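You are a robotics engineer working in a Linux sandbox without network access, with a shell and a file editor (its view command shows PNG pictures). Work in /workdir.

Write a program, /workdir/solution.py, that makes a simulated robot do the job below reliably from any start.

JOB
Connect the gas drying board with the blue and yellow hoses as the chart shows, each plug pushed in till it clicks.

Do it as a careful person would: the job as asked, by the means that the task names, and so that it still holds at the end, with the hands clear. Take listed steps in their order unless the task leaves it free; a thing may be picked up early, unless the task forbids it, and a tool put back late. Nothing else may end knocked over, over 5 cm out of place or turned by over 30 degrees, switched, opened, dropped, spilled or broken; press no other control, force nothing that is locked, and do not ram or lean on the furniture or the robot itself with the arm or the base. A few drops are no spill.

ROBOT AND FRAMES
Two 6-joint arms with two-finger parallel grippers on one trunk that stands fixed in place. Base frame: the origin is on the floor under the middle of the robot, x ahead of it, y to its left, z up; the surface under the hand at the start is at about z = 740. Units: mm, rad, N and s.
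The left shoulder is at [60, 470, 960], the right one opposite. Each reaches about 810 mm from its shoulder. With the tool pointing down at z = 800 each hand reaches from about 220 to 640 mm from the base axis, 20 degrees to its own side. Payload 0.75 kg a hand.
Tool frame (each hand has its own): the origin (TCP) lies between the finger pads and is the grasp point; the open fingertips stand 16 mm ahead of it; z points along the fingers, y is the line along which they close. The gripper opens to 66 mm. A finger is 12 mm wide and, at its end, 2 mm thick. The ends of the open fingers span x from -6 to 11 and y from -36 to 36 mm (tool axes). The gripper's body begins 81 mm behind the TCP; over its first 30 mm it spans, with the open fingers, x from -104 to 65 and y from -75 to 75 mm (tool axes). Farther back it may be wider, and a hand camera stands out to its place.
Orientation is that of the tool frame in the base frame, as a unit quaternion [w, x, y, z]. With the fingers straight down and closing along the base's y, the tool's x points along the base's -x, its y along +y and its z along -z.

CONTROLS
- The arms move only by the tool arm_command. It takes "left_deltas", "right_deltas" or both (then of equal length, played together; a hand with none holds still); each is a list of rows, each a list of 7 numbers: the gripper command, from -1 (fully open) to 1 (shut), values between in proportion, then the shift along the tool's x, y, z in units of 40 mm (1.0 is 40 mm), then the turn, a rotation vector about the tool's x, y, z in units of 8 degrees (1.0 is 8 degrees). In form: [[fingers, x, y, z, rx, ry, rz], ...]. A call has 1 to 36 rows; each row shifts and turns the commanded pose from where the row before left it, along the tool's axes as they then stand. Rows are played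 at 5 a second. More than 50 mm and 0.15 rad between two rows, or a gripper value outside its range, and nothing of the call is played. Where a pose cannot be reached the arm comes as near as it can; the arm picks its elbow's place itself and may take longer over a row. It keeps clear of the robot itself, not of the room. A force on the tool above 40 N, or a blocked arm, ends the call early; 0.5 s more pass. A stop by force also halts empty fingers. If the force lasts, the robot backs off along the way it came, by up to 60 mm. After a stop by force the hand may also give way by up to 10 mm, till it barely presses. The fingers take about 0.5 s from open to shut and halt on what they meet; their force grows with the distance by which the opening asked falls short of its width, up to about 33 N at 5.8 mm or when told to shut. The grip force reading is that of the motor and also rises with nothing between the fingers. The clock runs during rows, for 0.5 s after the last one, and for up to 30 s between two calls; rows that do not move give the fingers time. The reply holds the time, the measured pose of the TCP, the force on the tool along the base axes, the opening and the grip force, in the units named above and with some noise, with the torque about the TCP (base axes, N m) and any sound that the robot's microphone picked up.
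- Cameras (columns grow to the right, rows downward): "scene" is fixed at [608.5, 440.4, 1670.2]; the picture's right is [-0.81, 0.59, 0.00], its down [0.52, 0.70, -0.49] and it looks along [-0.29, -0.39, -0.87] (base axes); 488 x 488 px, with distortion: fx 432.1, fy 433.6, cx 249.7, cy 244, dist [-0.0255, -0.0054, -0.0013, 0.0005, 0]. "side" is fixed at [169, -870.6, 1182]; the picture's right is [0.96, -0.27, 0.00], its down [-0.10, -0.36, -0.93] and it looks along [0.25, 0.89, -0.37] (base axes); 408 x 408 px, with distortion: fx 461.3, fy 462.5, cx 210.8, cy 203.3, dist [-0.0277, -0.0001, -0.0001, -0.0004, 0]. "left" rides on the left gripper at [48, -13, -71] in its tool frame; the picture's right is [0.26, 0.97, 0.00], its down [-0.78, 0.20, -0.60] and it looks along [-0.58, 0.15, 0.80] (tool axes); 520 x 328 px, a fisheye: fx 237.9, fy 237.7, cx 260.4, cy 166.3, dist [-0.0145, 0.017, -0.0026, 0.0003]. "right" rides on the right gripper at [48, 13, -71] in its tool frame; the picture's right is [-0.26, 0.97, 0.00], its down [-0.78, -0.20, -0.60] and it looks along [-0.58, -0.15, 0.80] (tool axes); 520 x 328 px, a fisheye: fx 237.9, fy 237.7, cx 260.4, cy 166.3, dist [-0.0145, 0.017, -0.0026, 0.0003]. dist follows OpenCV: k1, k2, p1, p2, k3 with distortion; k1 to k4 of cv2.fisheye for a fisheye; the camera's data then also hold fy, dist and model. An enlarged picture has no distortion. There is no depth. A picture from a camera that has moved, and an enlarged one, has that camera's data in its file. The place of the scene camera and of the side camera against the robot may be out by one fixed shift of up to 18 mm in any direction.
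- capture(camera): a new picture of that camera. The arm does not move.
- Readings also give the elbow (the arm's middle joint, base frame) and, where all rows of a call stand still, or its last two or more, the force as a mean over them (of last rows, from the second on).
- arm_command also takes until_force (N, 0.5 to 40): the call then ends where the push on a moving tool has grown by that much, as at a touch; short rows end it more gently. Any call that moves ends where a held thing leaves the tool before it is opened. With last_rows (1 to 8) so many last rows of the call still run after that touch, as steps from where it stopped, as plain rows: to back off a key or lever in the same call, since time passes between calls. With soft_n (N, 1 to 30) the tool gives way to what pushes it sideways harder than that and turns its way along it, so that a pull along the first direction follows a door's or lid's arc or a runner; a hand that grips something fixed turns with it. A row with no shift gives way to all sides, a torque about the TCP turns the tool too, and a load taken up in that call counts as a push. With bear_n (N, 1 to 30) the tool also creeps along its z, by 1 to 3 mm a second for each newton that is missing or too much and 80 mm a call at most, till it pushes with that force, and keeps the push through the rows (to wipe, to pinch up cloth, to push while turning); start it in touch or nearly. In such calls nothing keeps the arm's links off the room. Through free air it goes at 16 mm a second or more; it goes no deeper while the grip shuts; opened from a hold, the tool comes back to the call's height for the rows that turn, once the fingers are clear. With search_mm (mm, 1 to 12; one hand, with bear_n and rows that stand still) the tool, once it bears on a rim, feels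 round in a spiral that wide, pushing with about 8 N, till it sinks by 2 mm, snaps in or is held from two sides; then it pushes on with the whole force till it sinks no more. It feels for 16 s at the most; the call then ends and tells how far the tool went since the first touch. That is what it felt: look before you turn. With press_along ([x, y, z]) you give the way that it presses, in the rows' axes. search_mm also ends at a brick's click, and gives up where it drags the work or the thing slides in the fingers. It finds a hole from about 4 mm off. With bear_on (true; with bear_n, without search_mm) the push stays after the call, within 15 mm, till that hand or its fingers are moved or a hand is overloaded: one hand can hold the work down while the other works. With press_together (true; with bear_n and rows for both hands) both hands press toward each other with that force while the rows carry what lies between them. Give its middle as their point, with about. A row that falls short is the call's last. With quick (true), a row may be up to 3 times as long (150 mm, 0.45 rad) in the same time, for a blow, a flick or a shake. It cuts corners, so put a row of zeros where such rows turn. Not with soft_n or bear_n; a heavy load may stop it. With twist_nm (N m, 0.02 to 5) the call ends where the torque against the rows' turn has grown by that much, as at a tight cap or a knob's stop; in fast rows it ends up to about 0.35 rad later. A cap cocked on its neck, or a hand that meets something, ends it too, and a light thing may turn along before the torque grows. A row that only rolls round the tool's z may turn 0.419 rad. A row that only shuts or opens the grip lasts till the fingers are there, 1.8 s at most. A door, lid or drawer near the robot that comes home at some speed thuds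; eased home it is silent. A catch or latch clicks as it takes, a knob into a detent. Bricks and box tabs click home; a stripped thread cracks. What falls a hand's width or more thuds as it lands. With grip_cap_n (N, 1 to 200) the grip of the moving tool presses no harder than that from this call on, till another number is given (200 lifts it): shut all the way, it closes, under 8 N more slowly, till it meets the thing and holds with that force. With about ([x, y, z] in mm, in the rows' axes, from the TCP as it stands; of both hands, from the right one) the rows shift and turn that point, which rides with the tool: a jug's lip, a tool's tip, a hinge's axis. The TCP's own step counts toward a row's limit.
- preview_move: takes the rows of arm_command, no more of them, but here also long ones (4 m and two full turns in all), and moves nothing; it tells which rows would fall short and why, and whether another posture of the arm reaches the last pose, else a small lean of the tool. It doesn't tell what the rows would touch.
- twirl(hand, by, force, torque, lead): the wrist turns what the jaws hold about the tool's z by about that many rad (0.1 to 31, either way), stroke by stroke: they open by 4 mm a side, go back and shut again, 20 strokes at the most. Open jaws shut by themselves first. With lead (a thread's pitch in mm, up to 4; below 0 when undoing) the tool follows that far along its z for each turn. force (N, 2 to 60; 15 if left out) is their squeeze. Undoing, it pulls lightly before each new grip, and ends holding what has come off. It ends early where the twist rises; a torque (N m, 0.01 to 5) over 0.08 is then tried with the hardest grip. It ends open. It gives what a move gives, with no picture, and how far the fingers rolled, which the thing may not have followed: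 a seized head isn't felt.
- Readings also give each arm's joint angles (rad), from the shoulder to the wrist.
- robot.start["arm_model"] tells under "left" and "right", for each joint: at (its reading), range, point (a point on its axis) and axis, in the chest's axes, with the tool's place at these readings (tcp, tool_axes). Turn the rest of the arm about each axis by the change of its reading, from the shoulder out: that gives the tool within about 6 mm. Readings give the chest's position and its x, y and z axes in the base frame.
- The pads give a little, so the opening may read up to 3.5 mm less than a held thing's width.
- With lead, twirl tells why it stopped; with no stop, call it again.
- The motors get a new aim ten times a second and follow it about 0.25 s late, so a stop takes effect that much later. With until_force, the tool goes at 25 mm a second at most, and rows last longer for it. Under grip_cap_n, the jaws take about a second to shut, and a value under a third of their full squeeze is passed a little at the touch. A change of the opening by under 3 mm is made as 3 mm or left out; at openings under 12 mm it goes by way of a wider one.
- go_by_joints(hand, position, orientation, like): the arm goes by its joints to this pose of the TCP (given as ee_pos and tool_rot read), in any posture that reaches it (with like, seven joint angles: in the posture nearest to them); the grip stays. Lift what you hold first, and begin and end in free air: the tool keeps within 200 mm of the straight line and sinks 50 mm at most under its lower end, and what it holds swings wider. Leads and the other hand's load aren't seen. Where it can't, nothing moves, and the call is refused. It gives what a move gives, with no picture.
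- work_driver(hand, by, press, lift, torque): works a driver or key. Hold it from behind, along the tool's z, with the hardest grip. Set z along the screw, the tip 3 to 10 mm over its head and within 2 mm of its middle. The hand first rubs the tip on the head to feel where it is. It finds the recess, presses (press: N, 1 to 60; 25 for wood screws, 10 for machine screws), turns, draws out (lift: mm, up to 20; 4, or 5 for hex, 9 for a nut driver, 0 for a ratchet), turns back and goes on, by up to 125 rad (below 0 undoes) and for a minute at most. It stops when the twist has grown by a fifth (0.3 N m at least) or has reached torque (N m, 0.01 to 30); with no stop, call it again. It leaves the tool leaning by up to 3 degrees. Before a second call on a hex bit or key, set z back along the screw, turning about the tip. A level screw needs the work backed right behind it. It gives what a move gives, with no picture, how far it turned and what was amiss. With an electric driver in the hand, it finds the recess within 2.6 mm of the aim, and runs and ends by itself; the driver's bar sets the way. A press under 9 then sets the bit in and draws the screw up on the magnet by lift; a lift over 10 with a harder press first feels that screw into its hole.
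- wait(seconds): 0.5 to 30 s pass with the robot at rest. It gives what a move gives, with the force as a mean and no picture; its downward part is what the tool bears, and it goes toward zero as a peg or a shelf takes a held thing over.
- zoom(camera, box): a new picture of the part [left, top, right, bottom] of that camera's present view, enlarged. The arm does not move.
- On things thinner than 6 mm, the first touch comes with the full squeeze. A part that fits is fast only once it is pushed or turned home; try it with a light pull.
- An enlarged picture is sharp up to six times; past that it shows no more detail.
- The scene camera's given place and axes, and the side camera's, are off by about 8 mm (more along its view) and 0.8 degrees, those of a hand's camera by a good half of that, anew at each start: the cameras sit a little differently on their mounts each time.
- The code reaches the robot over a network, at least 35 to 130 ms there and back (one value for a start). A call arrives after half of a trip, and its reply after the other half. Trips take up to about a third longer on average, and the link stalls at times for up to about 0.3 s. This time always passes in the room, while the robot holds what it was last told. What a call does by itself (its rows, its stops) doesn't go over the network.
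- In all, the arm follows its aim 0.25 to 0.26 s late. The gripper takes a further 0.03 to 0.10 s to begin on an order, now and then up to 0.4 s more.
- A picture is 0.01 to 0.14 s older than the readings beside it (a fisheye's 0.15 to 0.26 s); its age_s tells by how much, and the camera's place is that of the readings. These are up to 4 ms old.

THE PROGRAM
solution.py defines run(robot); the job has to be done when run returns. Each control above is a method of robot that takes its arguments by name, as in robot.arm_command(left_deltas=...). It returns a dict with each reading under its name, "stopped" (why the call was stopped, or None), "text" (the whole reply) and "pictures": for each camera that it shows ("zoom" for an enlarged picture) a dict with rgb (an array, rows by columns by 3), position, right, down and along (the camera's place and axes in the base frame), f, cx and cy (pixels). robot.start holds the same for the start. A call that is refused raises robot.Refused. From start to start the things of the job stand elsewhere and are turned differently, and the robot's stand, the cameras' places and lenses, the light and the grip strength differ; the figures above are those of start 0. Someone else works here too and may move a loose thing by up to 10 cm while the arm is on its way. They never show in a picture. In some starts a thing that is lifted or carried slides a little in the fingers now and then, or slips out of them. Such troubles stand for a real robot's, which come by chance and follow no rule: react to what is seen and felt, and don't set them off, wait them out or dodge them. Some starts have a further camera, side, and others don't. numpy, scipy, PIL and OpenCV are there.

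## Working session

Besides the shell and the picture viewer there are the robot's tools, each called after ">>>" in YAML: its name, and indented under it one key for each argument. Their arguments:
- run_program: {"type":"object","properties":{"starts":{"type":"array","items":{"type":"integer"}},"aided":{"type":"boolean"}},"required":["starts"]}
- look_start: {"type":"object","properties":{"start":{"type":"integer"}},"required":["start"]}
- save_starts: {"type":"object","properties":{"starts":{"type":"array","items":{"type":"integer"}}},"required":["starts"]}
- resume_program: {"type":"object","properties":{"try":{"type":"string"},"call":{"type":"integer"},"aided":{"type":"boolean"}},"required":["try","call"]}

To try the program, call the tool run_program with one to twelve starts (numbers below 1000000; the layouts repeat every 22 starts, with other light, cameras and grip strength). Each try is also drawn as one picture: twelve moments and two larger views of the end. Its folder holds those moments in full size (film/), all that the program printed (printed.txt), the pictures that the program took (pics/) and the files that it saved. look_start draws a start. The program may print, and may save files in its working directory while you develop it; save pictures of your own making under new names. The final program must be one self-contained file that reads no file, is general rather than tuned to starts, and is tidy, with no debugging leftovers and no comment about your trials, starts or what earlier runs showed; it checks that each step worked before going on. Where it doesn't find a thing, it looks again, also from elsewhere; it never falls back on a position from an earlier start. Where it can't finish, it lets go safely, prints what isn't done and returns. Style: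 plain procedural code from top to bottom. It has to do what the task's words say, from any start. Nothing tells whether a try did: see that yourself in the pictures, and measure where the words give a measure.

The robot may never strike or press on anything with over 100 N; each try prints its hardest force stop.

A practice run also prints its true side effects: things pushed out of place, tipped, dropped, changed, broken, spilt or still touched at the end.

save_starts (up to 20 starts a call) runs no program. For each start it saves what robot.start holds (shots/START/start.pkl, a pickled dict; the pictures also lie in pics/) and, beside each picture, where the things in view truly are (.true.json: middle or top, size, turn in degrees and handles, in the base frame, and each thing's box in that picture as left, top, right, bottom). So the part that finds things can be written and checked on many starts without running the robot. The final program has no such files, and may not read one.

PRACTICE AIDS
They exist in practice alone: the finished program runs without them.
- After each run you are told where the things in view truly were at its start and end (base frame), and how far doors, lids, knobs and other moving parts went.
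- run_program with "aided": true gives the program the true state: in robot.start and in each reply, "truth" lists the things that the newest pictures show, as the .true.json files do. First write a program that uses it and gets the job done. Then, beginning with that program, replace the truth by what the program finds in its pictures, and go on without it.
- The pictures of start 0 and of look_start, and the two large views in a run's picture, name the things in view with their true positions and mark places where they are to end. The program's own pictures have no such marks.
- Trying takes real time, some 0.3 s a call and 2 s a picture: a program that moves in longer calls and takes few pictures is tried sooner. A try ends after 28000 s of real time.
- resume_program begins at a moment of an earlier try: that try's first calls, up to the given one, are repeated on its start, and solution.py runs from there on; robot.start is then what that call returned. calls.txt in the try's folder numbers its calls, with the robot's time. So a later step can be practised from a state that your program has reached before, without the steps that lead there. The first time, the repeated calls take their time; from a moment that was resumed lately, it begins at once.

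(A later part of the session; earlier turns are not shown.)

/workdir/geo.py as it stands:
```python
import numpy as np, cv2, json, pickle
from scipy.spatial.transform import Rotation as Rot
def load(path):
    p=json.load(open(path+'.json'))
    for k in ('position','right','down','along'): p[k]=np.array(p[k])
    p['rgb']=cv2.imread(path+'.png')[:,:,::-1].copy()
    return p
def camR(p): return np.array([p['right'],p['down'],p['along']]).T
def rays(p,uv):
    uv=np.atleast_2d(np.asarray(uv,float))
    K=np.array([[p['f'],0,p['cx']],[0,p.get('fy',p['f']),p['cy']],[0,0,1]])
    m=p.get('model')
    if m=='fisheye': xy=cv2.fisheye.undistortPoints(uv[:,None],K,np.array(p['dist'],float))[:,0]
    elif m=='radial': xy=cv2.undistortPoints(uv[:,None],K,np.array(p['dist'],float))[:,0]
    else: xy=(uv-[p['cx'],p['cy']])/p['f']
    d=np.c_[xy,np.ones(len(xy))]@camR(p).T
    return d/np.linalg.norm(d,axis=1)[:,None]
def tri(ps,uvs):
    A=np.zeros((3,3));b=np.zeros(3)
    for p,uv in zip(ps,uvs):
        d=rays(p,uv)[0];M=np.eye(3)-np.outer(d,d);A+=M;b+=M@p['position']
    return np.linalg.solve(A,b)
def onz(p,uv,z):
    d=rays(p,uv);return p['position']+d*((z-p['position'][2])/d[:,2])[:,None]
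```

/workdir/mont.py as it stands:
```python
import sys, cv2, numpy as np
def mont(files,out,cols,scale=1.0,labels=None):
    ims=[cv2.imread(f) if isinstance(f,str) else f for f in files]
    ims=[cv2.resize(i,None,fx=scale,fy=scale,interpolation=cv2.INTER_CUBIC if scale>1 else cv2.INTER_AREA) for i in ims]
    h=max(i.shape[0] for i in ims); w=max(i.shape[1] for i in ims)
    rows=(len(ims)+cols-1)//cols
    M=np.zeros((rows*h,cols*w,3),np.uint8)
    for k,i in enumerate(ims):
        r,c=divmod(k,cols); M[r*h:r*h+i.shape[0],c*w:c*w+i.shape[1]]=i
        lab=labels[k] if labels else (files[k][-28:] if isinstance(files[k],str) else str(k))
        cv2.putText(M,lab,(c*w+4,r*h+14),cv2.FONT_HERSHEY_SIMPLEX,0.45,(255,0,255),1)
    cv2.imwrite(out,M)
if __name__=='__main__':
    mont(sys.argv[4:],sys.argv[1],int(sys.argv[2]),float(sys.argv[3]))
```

View /workdir/v/a.png

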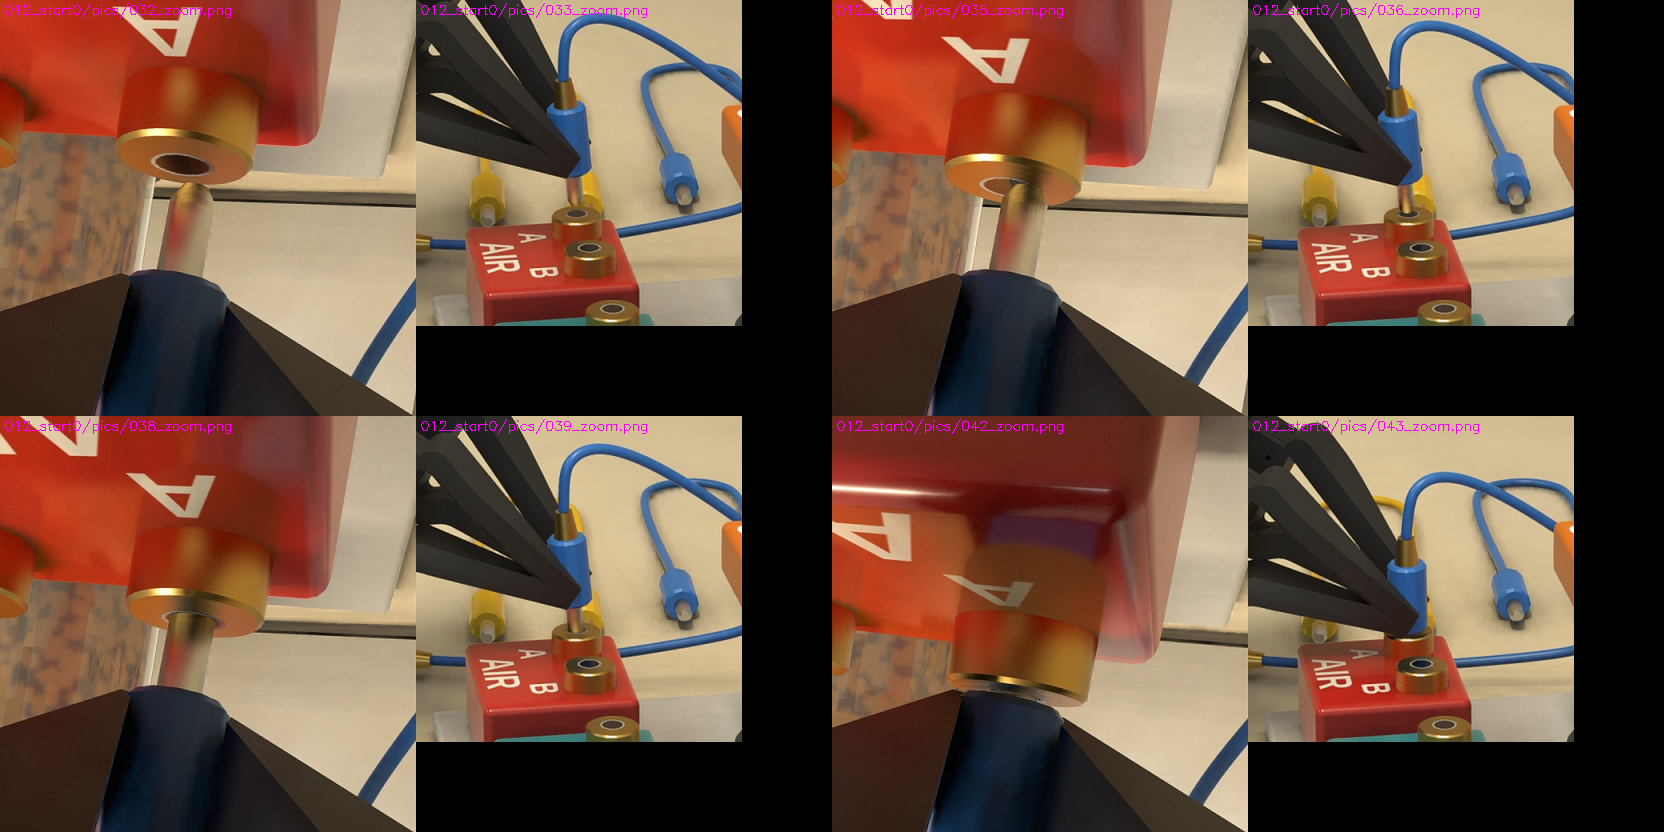

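```bash
cd /workdir; df -h . | tail -1
mkdir -p src; cat > src/10_arm.py <<'E'
# ---------------------------------------------------------------- geometry


def unit(v):
    v = np.asarray(v, float)
    return v / np.linalg.norm(v, axis=-1, keepdims=True)


def turn(rotvec):
    return cv2.Rodrigues(np.asarray(rotvec, float))[0]


def turn_between(start, end):
    """The rotation vector, in base axes, that takes one orientation to the other."""
    return Rotation.from_matrix(end @ start.T).as_rotvec()


def about_z(angle):
    c, s = np.cos(angle), np.sin(angle)
    return np.array([[c, -s, 0], [s, c, 0], [0, 0, 1]])


def about_y(angle):
    c, s = np.cos(angle), np.sin(angle)
    return np.array([[c, 0, s], [0, 1, 0], [-s, 0, c]])


def heading(azimuth):
    return np.array([np.cos(azimuth), np.sin(azimuth), 0.0])


def azimuth_of(v):
    return np.arctan2(v[1], v[0])


def angle_between(a, b):
    return np.arccos(np.clip(unit(a) @ unit(b), -1, 1))


def tool_frame(azimuth, tilt):
    """Fingers leaning from straight down toward the azimuth, the camera on the lower side."""
    return about_z(azimuth) @ about_y(np.pi - tilt)


# ---------------------------------------------------------------- kinematics


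def read_arms(robot):
    start = robot.start
    for hand in HANDS:
        model = start["arm_model"][hand]
        points = np.array(model["point"])
        upper = np.linalg.norm(points[3] - points[1])
        offset = np.arctan2(np.linalg.norm(points[3, :2] - points[1, :2]),
                            points[3, 2] - points[1, 2]) if model["at"][1] == 0 else None
        ARM[hand] = {
            "shoulder": points[1] + np.round(start["chest position"]),
            "sense": np.sign(model["axis"][0][2]),
            "limits": np.array(model["range"])[JOINTS],
            "grip": -1.0,
            "errors": np.zeros(len(ERROR_SPREAD)),
        }
    take_readings(start)
    for hand in HANDS:
        arm = ARM[hand]
        arm["command"] = arm["read"].copy()
        picture = start["pictures"][hand]
        position, frame = forward(hand, arm["read"])
        arm["mount"] = frame.T @ (picture["position"] - position), frame.T @ picture_axes(picture)
E
echo
```

```text
/dev/vda        252G  1.6G   80G   2% /
```

```bash
cd /workdir; cat > src/00_head.py <<'E'
"""Connect the gas drying board with its seven hoses.

Units are mm, rad and N, in the robot's base frame unless a name says otherwise.
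"""

import itertools

import cv2
import numpy as np
from scipy import ndimage
from scipy.spatial.transform import Rotation

HANDS = ("left", "right")
SIDE = {"left": 1, "right": -1}
OTHER = {"left": "right", "right": "left"}
UP = np.array([0.0, 0.0, 1.0])
DEG = np.pi / 180
TABLE_Z = 740.0
JOINTS = [0, 1, 3, 4, 5, 6]
FULL_OPENING = 66.0

ARM = {}
WORLD = {}

E
cat > src/10_arm.py <<'E'

# ---------------------------------------------------------------- geometry


def unit(v):
    v = np.asarray(v, float)
    return v / np.maximum(np.linalg.norm(v, axis=-1, keepdims=True), 1e-12)


def turn(rotvec):
    return cv2.Rodrigues(np.asarray(rotvec, float))[0]


def rotvec_of(frame):
    return Rotation.from_matrix(frame).as_rotvec()


def about_z(angle):
    c, s = np.cos(angle), np.sin(angle)
    return np.array([[c, -s, 0], [s, c, 0], [0, 0, 1]])


def about_y(angle):
    c, s = np.cos(angle), np.sin(angle)
    return np.array([[c, 0, s], [0, 1, 0], [-s, 0, c]])


def heading(azimuth):
    return np.array([np.cos(azimuth), np.sin(azimuth), 0.0])


def azimuth_of(v):
    return np.arctan2(v[1], v[0])


def angle_between(a, b):
    return np.arccos(np.clip(unit(a) @ unit(b), -1, 1))


def tool_frame(azimuth, tilt):
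    """Fingers leaning from straight down toward the azimuth; a positive tilt has the camera below."""
    return about_z(azimuth) @ about_y(np.pi - tilt)


# ---------------------------------------------------------------- kinematics


def picture_axes(picture):
    u, _, v = np.linalg.svd(np.array([picture["right"], picture["down"], picture["along"]]).T)
    return u @ v


def read_arms(robot):
    start = robot.start
    for hand in HANDS:
        model = start["arm_model"][hand]
        points, at = np.array(model["point"]), np.array(model["at"])[JOINTS]
        sense = np.sign(model["axis"][0][2])
        upper = points[3] - points[1]
        ARM[hand] = {
            "shoulder": points[1] + np.round(start["chest position"]),
            "sense": sense,
            "upper": np.linalg.norm(upper),
            "crank": np.arctan2(upper @ heading(sense * at[0]), upper[2]) - at[1],
            "fore": np.linalg.norm(points[5] - points[3]),
            "tool": np.linalg.norm(model["tcp"] - points[5]),
            "limits": np.array(model["range"])[JOINTS],
            "errors": np.zeros(len(ERROR_SPREAD)),
            "command": at,
            "grip": -1.0,
        }
        position, frame = forward(hand, at)
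        picture = start["pictures"][hand]
        ARM[hand]["mount"] = frame.T @ (picture["position"] - position), frame.T @ picture_axes(picture)
    take_readings(start)


def chain(hand, q):
    """Elbow, wrist, the forearm's frame and the tool's frame at these joint angles."""
    arm = ARM[hand]
    plane = about_z(arm["sense"] * q[0])
    elbow = arm["shoulder"] + arm["upper"] * (plane @ about_y(q[1] + arm["crank"]))[:, 2]
    fore = plane @ about_y(q[1] + q[2])
    frame = fore @ about_z(arm["sense"] * q[3]) @ about_y(q[4]) @ about_z(arm["sense"] * q[5])
    return elbow, elbow + arm["fore"] * fore[:, 2], fore, frame


def forward(hand, q):
    _, wrist, _, frame = chain(hand, q)
    return wrist + ARM[hand]["tool"] * frame[:, 2], frame


def arm_angles(hand, wrist):
    """The first three joint angles for this place of the wrist, or None out of reach."""
    arm = ARM[hand]
    reach, upper, fore = wrist - arm["shoulder"], arm["upper"], arm["fore"]
    cosine = (reach @ reach - upper ** 2 - fore ** 2) / (2 * upper * fore)
    if abs(cosine) > 1:
        return None
    bend = np.arccos(cosine)
    lean = np.arctan2(np.hypot(reach[0], reach[1]), reach[2])
    lean -= np.arctan2(fore * np.sin(bend), upper + fore * cosine)
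    return np.array([arm["sense"] * azimuth_of(reach), lean - arm["crank"], bend + arm["crank"]])


def inverse(hand, position, frame):
    """Joint angles, with the wrist bent forward, for a pose of the tool, or None out of reach."""
    arm = ARM[hand]
    first = arm_angles(hand, position - arm["tool"] * frame[:, 2])
    if first is None:
        return None
    m = (about_z(arm["sense"] * first[0]) @ about_y(first[1] + first[2])).T @ frame
    q = np.r_[first, arm["sense"] * np.arctan2(m[1, 2], m[0, 2]), np.arccos(np.clip(m[2, 2], -1, 1)),
              arm["sense"] * np.arctan2(m[2, 1], -m[2, 0])]
    inside = (q > arm["limits"][:, 0] + 0.08) & (q < arm["limits"][:, 1] - 0.08)
    return q if inside.all() else None


ERROR_SPREAD = np.ones(1)


def true_angles(hand, q, errors=None):
    return q


def read_angles(hand, q):
    """What the joints read when they truly stand at q."""
    guess = q
    for _ in range(3):
        guess = guess + q - true_angles(hand, guess)
    return guess


def take_readings(reply):
    for hand in HANDS:
        if hand + "_joint angles" in reply:
            ARM[hand]["read"] = np.array(reply[hand + "_joint angles"])[JOINTS]
            ARM[hand]["width"] = reply[hand + "_width"]
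            ARM[hand]["force"] = np.array(reply.get(hand + "_mean force", reply[hand + "_wrist_force"]))
    return reply


def angles_now(hand):
    return true_angles(hand, ARM[hand]["read"])


def pose_now(hand):
    return forward(hand, angles_now(hand))


# ---------------------------------------------------------------- motion


def rows_along(hand, path):
    """Rows of arm_command that take the commanded pose through these joint readings."""
    position, frame = forward(hand, ARM[hand]["command"])
    rows = []
    for q in path:
        next_position, next_frame = forward(hand, q)
        shift = frame.T @ (next_position - position) / 40
        spin = rotvec_of(frame.T @ next_frame) / (8 * DEG)
        rows.append([ARM[hand]["grip"]] + shift.tolist() + spin.tolist())
        position, frame = next_position, next_frame
    return rows


def play(robot, paths, rest=1, **options):
    """Play paths of commanded joint angles, of equal length for both hands; gives the last reply."""
    paths = {hand: list(path) + [path[-1]] * rest for hand, path in paths.items()}
    length = len(next(iter(paths.values())))
    for first in range(0, length, 36):
        rows = {hand + "_deltas": rows_along(hand, path[first:first + 36]) for hand, path in paths.items()}
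        reply = take_readings(robot.arm_command(**rows, **options))
        for hand, path in paths.items():
            ARM[hand]["command"] = ARM[hand]["read"] if reply["stopped"] else path[first:first + 36][-1]
        if reply["stopped"]:
            break
    return reply


def between(hand, start, goal, share):
    """Joint angles on the way: the tool's point goes straight and the wrist joints turn evenly."""
    q = start + share * (goal - start)
    position = (1 - share) * forward(hand, start)[0] + share * forward(hand, goal)[0]
    for _ in range(8):
        here, frame = forward(hand, q)
        miss = position - here
        if miss @ miss < 0.01:
            break
        slopes = np.array([forward(hand, q + 1e-4 * np.eye(6)[j])[0] - here for j in range(3)]).T / 1e-4
        q[:3] += np.linalg.solve(slopes.T @ slopes + 400 * np.eye(3), slopes.T @ miss)
    return q


def rows_needed(hand, path, speed):
    """How much longer than one row the largest step of this path is."""
    poses = [forward(hand, q) for q in path]
    shift = max(np.linalg.norm(a[0] - b[0]) for a, b in zip(poses, poses[1:]))
    spin = max(np.linalg.norm(rotvec_of(a[1].T @ b[1])) for a, b in zip(poses, poses[1:]))
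    return max(shift / speed, spin / min(0.135, speed / 200), np.abs(np.diff(path, axis=0)).max() / 0.17)


def leg(starts, goals, speed):
    """Paths of equal length from the starts to the goals, easing in and out."""
    count = 2
    while True:
        even = np.linspace(0, 1, count + 1)
        shares = 0.5 * even + 0.25 * (1 - np.cos(np.pi * even))
        paths = {hand: [between(hand, starts[hand], goals.get(hand, starts[hand]), s) for s in shares]
                 for hand in starts}
        excess = max(rows_needed(hand, path, speed) for hand, path in paths.items())
        if excess <= 1:
            return {hand: path[1:] for hand, path in paths.items()}
        count = int(np.ceil(count * excess))


def go(robot, *waypoints, speed=35, rest=1):
    """Move through waypoints, each a dict of true joint angles by hand."""
    hands = {hand for goals in waypoints for hand in goals}
    paths = {hand: [ARM[hand]["command"]] for hand in hands}
    for goals in waypoints:
        goals = {hand: read_angles(hand, q) for hand, q in goals.items()}
        for hand, path in leg({hand: paths[hand][-1] for hand in hands}, goals, speed).items():
            paths[hand] += path
    return play(robot, {hand: path[1:] for hand, path in paths.items()}, rest)


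def set_opening(hand, width):
    ARM[hand]["grip"] = float(1 - 2 * width / FULL_OPENING)

E
cat > dbg.py <<'E'

# ---- dev only: log every call
import pickle as _pk, time as _tm
_run = run
class _Rec:
    def __init__(s, r): s._r = r; s.start = r.start; s.Refused = r.Refused; s.log = [('start', {}, s._strip(r.start))]
    def _strip(s, x):
        x = dict(x); x['pictures'] = {c: dict(p, rgb=cv2.imencode('.png', p['rgb'])[1].tobytes()) for c, p in x.get('pictures', {}).items()}
        return x
    def __getattr__(s, n):
        def f(**k):
            try: x = getattr(s._r, n)(**k)
            except s.Refused as e:
                s.log.append((n, k, ('refused', str(e)))); raise
            s.log.append((n, k, s._strip(x))); return x
        return f
def run(robot):
    r = _Rec(robot)
    try: _run(r)
    finally: _pk.dump(r.log, open('log.pkl', 'wb'))
E
cat > e6.py <<'E'
def run(robot):
    read_arms(robot)
    def at(h,p,az,tilt): return inverse(h,np.array(p,float),tool_frame(az*DEG,tilt*DEG))
    park={h:at(h,[330,SIDE[h]*380,1050],0,0) for h in HANDS}
    for h in HANDS:
        s=SIDE[h]
        go(robot,{OTHER[h]:park[OTHER[h]]},{h:at(h,[350,30+s*40,1060],0,0)}); robot.capture(camera=h)
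        robot.zoom(camera=h,box=[110,0,410,200])
        go(robot,{h:at(h,[330,30+s*60,1000],0,15)}); robot.capture(camera=h)
        go(robot,{h:at(h,[380,30+s*270,980],-s*90,0)}); robot.capture(camera=h)
        go(robot,{h:at(h,[520,30+s*300,920],-s*90,-5)}); robot.capture(camera=h)
    go(robot,park); robot.capture(camera='scene')
E
cat src/00* src/10* e6.py dbg.py > solution.py
```

```text
(no output)
```

>>> run_program:
  starts: [0,6,9,12,14,17]

```text
start 0: the program crashed; ended at 13 s after 9 calls; force stops 0; side effects: none; picture: runs/013_start0/film.png
truly, at the start (base frame, mm): blue gas hose middle [354.0, 364.0, 743.0]; blue hose plug middle [314.0, 275.0, 747.0], turned 163.0 degrees; blue hose plug middle [353.0, 266.0, 747.0], turned -8.0 degrees; blue gas hose middle [346.0, -362.0, 743.0]; blue hose plug middle [312.0, -270.0, 747.0], turned 12.0 degrees; blue hose plug middle [351.0, -264.0, 747.0], turned -175.0 degrees; blue gas hose middle [534.0, 353.0, 743.0]; blue hose plug middle [498.0, 261.0, 747.0], turned 165.0 degrees; blue hose plug middle [538.0, 255.0, 747.0], turned -5.0 degrees; blue gas hose middle [554.0, -400.0, 743.0]; blue hose plug middle [528.0, -305.0, 747.0], turned 6.0 degrees; blue hose plug middle [568.0, -303.0, 747.0], turned -180.0 degrees; blue gas hose middle [631.0, 327.0, 743.0]; blue hose plug middle [600.0, 234.0, 747.0], turned 169.0 degrees; blue hose plug middle [640.0, 229.0, 747.0], turned -2.0 degrees; yellow gas hose middle [455.0, 349.0, 743.0]
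truly, at the end (base frame, mm): blue gas hose middle [354.0, 364.0, 743.0]; blue hose plug middle [314.0, 275.0, 747.0], turned 163.0 degrees; blue hose plug middle [353.0, 266.0, 747.0], turned -8.0 degrees; blue gas hose middle [346.0, -362.0, 743.0]; blue hose plug middle [312.0, -270.0, 747.0], turned 12.0 degrees; blue hose plug middle [351.0, -264.0, 747.0], turned -175.0 degrees; blue gas hose middle [534.0, 353.0, 743.0]; blue hose plug middle [498.0, 261.0, 747.0], turned 165.0 degrees; blue hose plug middle [538.0, 255.0, 747.0], turned -5.0 degrees; blue gas hose middle [554.0, -400.0, 743.0]; blue hose plug middle [528.0, -305.0, 747.0], turned 6.0 degrees; blue hose plug middle [568.0, -303.0, 747.0], turned -180.0 degrees; blue gas hose middle [631.0, 327.0, 743.0]; blue hose plug middle [600.0, 234.0, 747.0], turned 169.0 degrees; blue hose plug middle [640.0, 229.0, 747.0], turned -2.0 degrees; yellow gas hose middle [455.0, 349.0, 743.0]
Traceback (most recent call last):
  File "solution.py", line 285, in run
    try: _run(r)
         ~~~~^^^
  File "solution.py", line 261, in run
    go(robot,{OTHER[h]:park[OTHER[h]]},{h:at(h,[350,30+s*40,1060],0,0)}); robot.capture(camera=h)
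    ~~^^^^^^^^^^^^^^^^^^^^^^^^^^^^^^^^^^^^^^^^^^^^^^^^^^^^^^^^^^^^^^^^^^
  File "solution.py", line 246, in go
    goals = {hand: read_angles(hand, q) for hand, q in goals.items()}
                   ~~~~~~~~~~~^^^^^^^^^
  File "solution.py", line 154, in read_angles
    guess = guess + q - true_angles(hand, guess)
            ~~~~~~^~~
TypeError: unsupported operand type(s) for +: 'NoneType' and 'NoneType'

start 6: the program crashed; ended at 14 s after 9 calls; force stops 0; side effects: none; picture: runs/013_start6/film.png
truly, at the start (base frame, mm): blue gas hose middle [304.0, 395.0, 743.0]; blue hose plug middle [298.0, 297.0, 747.0], turned -176.0 degrees; blue hose plug middle [337.0, 302.0, 747.0], turned 13.0 degrees; blue gas hose middle [365.0, -312.0, 743.0]; blue hose plug middle [335.0, -218.0, 747.0], turned 9.0 degrees; blue hose plug middle [375.0, -214.0, 747.0], turned -177.0 degrees; blue gas hose middle [538.0, 365.0, 746.0]; blue hose plug middle [504.0, 278.0, 747.0], turned -28.0 degrees; blue hose plug middle [531.0, 271.0, 748.0], turned -18.0 degrees; blue gas hose middle [513.0, -328.0, 743.0]; blue hose plug middle [497.0, -231.0, 747.0], turned 1.0 degrees; blue hose plug middle [537.0, -233.0, 747.0], turned 174.0 degrees; blue gas hose middle [579.0, 392.0, 743.0]; blue hose plug middle [557.0, 296.0, 747.0], turned 175.0 degrees; blue hose plug middle [597.0, 295.0, 747.0], turned 3.0 degrees; yellow gas hose middle [429.0, 361.0, 743.0]
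truly, at the end (base frame, mm): blue gas hose middle [304.0, 395.0, 743.0]; blue hose plug middle [298.0, 297.0, 747.0], turned -176.0 degrees; blue hose plug middle [337.0, 302.0, 747.0], turned 13.0 degrees; blue gas hose middle [365.0, -312.0, 743.0]; blue hose plug middle [335.0, -218.0, 747.0], turned 9.0 degrees; blue hose plug middle [375.0, -214.0, 747.0], turned -177.0 degrees; blue gas hose middle [538.0, 365.0, 746.0]; blue hose plug middle [504.0, 278.0, 747.0], turned -28.0 degrees; blue hose plug middle [531.0, 271.0, 748.0], turned -18.0 degrees; blue gas hose middle [513.0, -328.0, 743.0]; blue hose plug middle [497.0, -231.0, 747.0], turned 1.0 degrees; blue hose plug middle [537.0, -233.0, 747.0], turned 174.0 degrees; blue gas hose middle [579.0, 392.0, 743.0]; blue hose plug middle [557.0, 296.0, 747.0], turned 175.0 degrees; blue hose plug middle [597.0, 295.0, 747.0], turned 3.0 degrees; yellow gas hose middle [429.0, 361.0, 743.0]
Traceback (most recent call last):
  File "solution.py", line 285, in run
    try: _run(r)
         ~~~~^^^
  File "solution.py", line 261, in run
    go(robot,{OTHER[h]:park[OTHER[h]]},{h:at(h,[350,30+s*40,1060],0,0)}); robot.capture(camera=h)
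    ~~^^^^^^^^^^^^^^^^^^^^^^^^^^^^^^^^^^^^^^^^^^^^^^^^^^^^^^^^^^^^^^^^^^
  File "solution.py", line 246, in go
    goals = {hand: read_angles(hand, q) for hand, q in goals.items()}
                   ~~~~~~~~~~~^^^^^^^^^
  File "solution.py", line 154, in read_angles
    guess = guess + q - true_angles(hand, guess)
            ~~~~~~^~~
TypeError: unsupported operand type(s) for +: 'NoneType' and 'NoneType'

start 9: the program crashed; ended at 14 s after 9 calls; force stops 0; side effects: none; picture: runs/013_start9/film.png
truly, at the start (base frame, mm): blue gas hose middle [308.0, 336.0, 743.0]; blue hose plug middle [261.0, 249.0, 747.0], turned 159.0 degrees; blue hose plug middle [299.0, 238.0, 747.0], turned -8.0 degrees; blue gas hose middle [316.0, -364.0, 743.0]; blue hose plug middle [260.0, -284.0, 747.0], turned 26.0 degrees; blue hose plug middle [297.0, -268.0, 747.0], turned -160.0 degrees; blue gas hose middle [445.0, 356.0, 743.0]; blue hose plug middle [450.0, 258.0, 747.0], turned -170.0 degrees; blue hose plug middle [489.0, 268.0, 747.0], turned 19.0 degrees; blue gas hose middle [477.0, -383.0, 743.0]; blue hose plug middle [463.0, -286.0, 747.0], turned -1.0 degrees; blue hose plug middle [503.0, -289.0, 747.0], turned 173.0 degrees; blue gas hose middle [542.0, 329.0, 743.0]; blue hose plug middle [562.0, 233.0, 747.0], turned -161.0 degrees; blue hose plug middle [599.0, 248.0, 747.0], turned 28.0 degrees; yellow gas hose middle [371.0, 359.0, 755.0]
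truly, at the end (base frame, mm): blue gas hose middle [308.0, 336.0, 743.0]; blue hose plug middle [261.0, 249.0, 747.0], turned 159.0 degrees; blue hose plug middle [299.0, 238.0, 747.0], turned -8.0 degrees; blue gas hose middle [316.0, -364.0, 743.0]; blue hose plug middle [260.0, -284.0, 747.0], turned 26.0 degrees; blue hose plug middle [297.0, -268.0, 747.0], turned -160.0 degrees; blue gas hose middle [445.0, 356.0, 743.0]; blue hose plug middle [450.0, 258.0, 747.0], turned -170.0 degrees; blue hose plug middle [489.0, 268.0, 747.0], turned 19.0 degrees; blue gas hose middle [477.0, -383.0, 743.0]; blue hose plug middle [463.0, -286.0, 747.0], turned -1.0 degrees; blue hose plug middle [503.0, -289.0, 747.0], turned 173.0 degrees; blue gas hose middle [542.0, 329.0, 743.0]; blue hose plug middle [562.0, 233.0, 747.0], turned -161.0 degrees; blue hose plug middle [599.0, 248.0, 747.0], turned 28.0 degrees; yellow gas hose middle [371.0, 359.0, 755.0]
Traceback (most recent call last):
  File "solution.py", line 285, in run
    try: _run(r)
         ~~~~^^^
  File "solution.py", line 261, in run
    go(robot,{OTHER[h]:park[OTHER[h]]},{h:at(h,[350,30+s*40,1060],0,0)}); robot.capture(camera=h)
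    ~~^^^^^^^^^^^^^^^^^^^^^^^^^^^^^^^^^^^^^^^^^^^^^^^^^^^^^^^^^^^^^^^^^^
  File "solution.py", line 246, in go
    goals = {hand: read_angles(hand, q) for hand, q in goals.items()}
                   ~~~~~~~~~~~^^^^^^^^^
  File "solution.py", line 154, in read_angles
    guess = guess + q - true_angles(hand, guess)
            ~~~~~~^~~
TypeError: unsupported operand type(s) for +: 'NoneType' and 'NoneType'

start 12: the program crashed; ended at 14 s after 9 calls; force stops 0; side effects: none; picture: runs/013_start12/film.png
truly, at the start (base frame, mm): blue gas hose middle [327.0, 285.0, 743.0]; blue hose plug middle [315.0, 188.0, 747.0], turned 180.0 degrees; blue hose plug middle [355.0, 191.0, 747.0], turned 9.0 degrees; blue gas hose middle [348.0, -348.0, 743.0]; blue hose plug middle [303.0, -260.0, 747.0], turned -169.0 degrees; blue hose plug middle [347.0, -249.0, 747.0], turned -174.0 degrees; blue gas hose middle [525.0, 324.0, 745.0]; blue hose plug middle [502.0, 229.0, 747.0], turned -11.0 degrees; blue hose plug middle [539.0, 228.0, 747.0], turned -3.0 degrees; blue gas hose middle [465.0, -354.0, 743.0]; blue hose plug middle [507.0, -265.0, 747.0], turned -34.0 degrees; blue hose plug middle [539.0, -289.0, 747.0], turned 140.0 degrees; blue gas hose middle [664.0, 342.0, 743.0]; blue hose plug middle [603.0, 265.0, 747.0], turned 148.0 degrees; blue hose plug middle [638.0, 247.0, 747.0], turned -23.0 degrees; yellow gas hose middle [484.0, 303.0, 743.0]
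truly, at the end (base frame, mm): blue gas hose middle [327.0, 285.0, 743.0]; blue hose plug middle [315.0, 188.0, 747.0], turned 180.0 degrees; blue hose plug middle [355.0, 191.0, 747.0], turned 9.0 degrees; blue gas hose middle [348.0, -348.0, 743.0]; blue hose plug middle [303.0, -260.0, 747.0], turned -169.0 degrees; blue hose plug middle [347.0, -249.0, 747.0], turned -174.0 degrees; blue gas hose middle [525.0, 324.0, 745.0]; blue hose plug middle [502.0, 229.0, 747.0], turned -11.0 degrees; blue hose plug middle [539.0, 228.0, 747.0], turned -3.0 degrees; blue gas hose middle [465.0, -354.0, 743.0]; blue hose plug middle [507.0, -265.0, 747.0], turned -34.0 degrees; blue hose plug middle [539.0, -289.0, 747.0], turned 140.0 degrees; blue gas hose middle [664.0, 342.0, 743.0]; blue hose plug middle [603.0, 265.0, 747.0], turned 148.0 degrees; blue hose plug middle [638.0, 247.0, 747.0], turned -23.0 degrees; yellow gas hose middle [484.0, 303.0, 743.0]
Traceback (most recent call last):
  File "solution.py", line 285, in run
    try: _run(r)
         ~~~~^^^
  File "solution.py", line 261, in run
    go(robot,{OTHER[h]:park[OTHER[h]]},{h:at(h,[350,30+s*40,1060],0,0)}); robot.capture(camera=h)
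    ~~^^^^^^^^^^^^^^^^^^^^^^^^^^^^^^^^^^^^^^^^^^^^^^^^^^^^^^^^^^^^^^^^^^
  File "solution.py", line 246, in go
    goals = {hand: read_angles(hand, q) for hand, q in goals.items()}
                   ~~~~~~~~~~~^^^^^^^^^
  File "solution.py", line 154, in read_angles
    guess = guess + q - true_angles(hand, guess)
            ~~~~~~^~~
TypeError: unsupported operand type(s) for +: 'NoneType' and 'NoneType'

start 14: the program crashed; ended at 12 s after 9 calls; force stops 0; side effects: none; picture: runs/013_start14/film.png
truly, at the start (base frame, mm): blue gas hose middle [345.0, 280.0, 743.0]; blue hose plug middle [361.0, 183.0, 747.0], turned -160.0 degrees; blue hose plug middle [399.0, 198.0, 747.0], turned 34.0 degrees; blue gas hose middle [351.0, -347.0, 743.0]; blue hose plug middle [352.0, -249.0, 747.0], turned -9.0 degrees; blue hose plug middle [391.0, -257.0, 747.0], turned 165.0 degrees; blue gas hose middle [567.0, 314.0, 743.0]; blue hose plug middle [549.0, 218.0, 747.0], turned 177.0 degrees; blue hose plug middle [589.0, 219.0, 747.0], turned 6.0 degrees; blue gas hose middle [598.0, -399.0, 743.0]; blue hose plug middle [591.0, -301.0, 747.0], turned -4.0 degrees; blue hose plug middle [631.0, -307.0, 747.0], turned 170.0 degrees; blue gas hose middle [682.0, 308.0, 743.0]; blue hose plug middle [696.0, 211.0, 747.0], turned -165.0 degrees; blue hose plug middle [734.0, 224.0, 747.0], turned 24.0 degrees; yellow gas hose middle [477.0, 352.0, 743.0]
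truly, at the end (base frame, mm): blue gas hose middle [345.0, 280.0, 743.0]; blue hose plug middle [361.0, 183.0, 747.0], turned -160.0 degrees; blue hose plug middle [399.0, 198.0, 747.0], turned 34.0 degrees; blue gas hose middle [351.0, -347.0, 743.0]; blue hose plug middle [352.0, -249.0, 747.0], turned -9.0 degrees; blue hose plug middle [391.0, -257.0, 747.0], turned 165.0 degrees; blue gas hose middle [567.0, 314.0, 743.0]; blue hose plug middle [549.0, 218.0, 747.0], turned 177.0 degrees; blue hose plug middle [589.0, 219.0, 747.0], turned 6.0 degrees; blue gas hose middle [598.0, -399.0, 743.0]; blue hose plug middle [591.0, -301.0, 747.0], turned -4.0 degrees; blue hose plug middle [631.0, -307.0, 747.0], turned 170.0 degrees; blue gas hose middle [682.0, 308.0, 743.0]; blue hose plug middle [696.0, 211.0, 747.0], turned -165.0 degrees; blue hose plug middle [734.0, 224.0, 747.0], turned 24.0 degrees; yellow gas hose middle [477.0, 352.0, 743.0]
Traceback (most recent call last):
  File "solution.py", line 285, in run
    try: _run(r)
         ~~~~^^^
  File "solution.py", line 261, in run
    go(robot,{OTHER[h]:park[OTHER[h]]},{h:at(h,[350,30+s*40,1060],0,0)}); robot.capture(camera=h)
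    ~~^^^^^^^^^^^^^^^^^^^^^^^^^^^^^^^^^^^^^^^^^^^^^^^^^^^^^^^^^^^^^^^^^^
  File "solution.py", line 246, in go
    goals = {hand: read_angles(hand, q) for hand, q in goals.items()}
                   ~~~~~~~~~~~^^^^^^^^^
  File "solution.py", line 154, in read_angles
    guess = guess + q - true_angles(hand, guess)
            ~~~~~~^~~
TypeError: unsupported operand type(s) for +: 'NoneType' and 'NoneType'

start 17: the program crashed; ended at 14 s after 9 calls; force stops 0; side effects: none; picture: runs/013_start17/film.png
truly, at the start (base frame, mm): blue gas hose middle [448.0, 497.0, 745.0]; blue hose plug middle [438.0, 399.0, 747.0], turned -174.0 degrees; blue hose plug middle [479.0, 404.0, 747.0], turned -171.0 degrees; blue gas hose middle [374.0, -267.0, 743.0]; blue hose plug middle [348.0, -173.0, 747.0], turned 5.0 degrees; blue hose plug middle [388.0, -169.0, 747.0], turned 6.0 degrees; blue gas hose middle [561.0, 437.0, 743.0]; blue hose plug middle [549.0, 339.0, 747.0], turned -180.0 degrees; blue hose plug middle [589.0, 343.0, 747.0], turned 10.0 degrees; blue gas hose middle [588.0, -270.0, 743.0]; blue hose plug middle [587.0, -172.0, 747.0], turned -8.0 degrees; blue hose plug middle [627.0, -180.0, 747.0], turned 165.0 degrees; blue gas hose middle [688.0, 443.0, 743.0]; blue hose plug middle [659.0, 349.0, 747.0], turned 170.0 degrees; blue hose plug middle [699.0, 345.0, 747.0], turned -1.0 degrees; yellow gas hose middle [475.0, 413.0, 743.0]
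truly, at the end (base frame, mm): blue gas hose middle [448.0, 497.0, 745.0]; blue hose plug middle [438.0, 399.0, 747.0], turned -174.0 degrees; blue hose plug middle [479.0, 404.0, 747.0], turned -171.0 degrees; blue gas hose middle [374.0, -267.0, 743.0]; blue hose plug middle [348.0, -173.0, 747.0], turned 5.0 degrees; blue hose plug middle [388.0, -169.0, 747.0], turned 6.0 degrees; blue gas hose middle [561.0, 437.0, 743.0]; blue hose plug middle [549.0, 339.0, 747.0], turned -180.0 degrees; blue hose plug middle [589.0, 343.0, 747.0], turned 10.0 degrees; blue gas hose middle [588.0, -270.0, 743.0]; blue hose plug middle [587.0, -172.0, 747.0], turned -8.0 degrees; blue hose plug middle [627.0, -180.0, 747.0], turned 165.0 degrees; blue gas hose middle [688.0, 443.0, 743.0]; blue hose plug middle [659.0, 349.0, 747.0], turned 170.0 degrees; blue hose plug middle [699.0, 345.0, 747.0], turned -1.0 degrees; yellow gas hose middle [475.0, 413.0, 743.0]
Traceback (most recent call last):
  File "solution.py", line 285, in run
    try: _run(r)
         ~~~~^^^
  File "solution.py", line 261, in run
    go(robot,{OTHER[h]:park[OTHER[h]]},{h:at(h,[350,30+s*40,1060],0,0)}); robot.capture(camera=h)
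    ~~^^^^^^^^^^^^^^^^^^^^^^^^^^^^^^^^^^^^^^^^^^^^^^^^^^^^^^^^^^^^^^^^^^
  File "solution.py", line 246, in go
    goals = {hand: read_angles(hand, q) for hand, q in goals.items()}
                   ~~~~~~~~~~~^^^^^^^^^
  File "solution.py", line 154, in read_angles
    guess = guess + q - true_angles(hand, guess)
            ~~~~~~^~~
TypeError: unsupported operand type(s) for +: 'NoneType' and 'NoneType'
```

```bash
cd /workdir; python3 mont.py v/a.png 4 0.9 $(ls runs/013_start{0,12}/pics/*.png | grep -v 000_ | grep -v scene| grep -v zoom)
```

```text
(no output)
```

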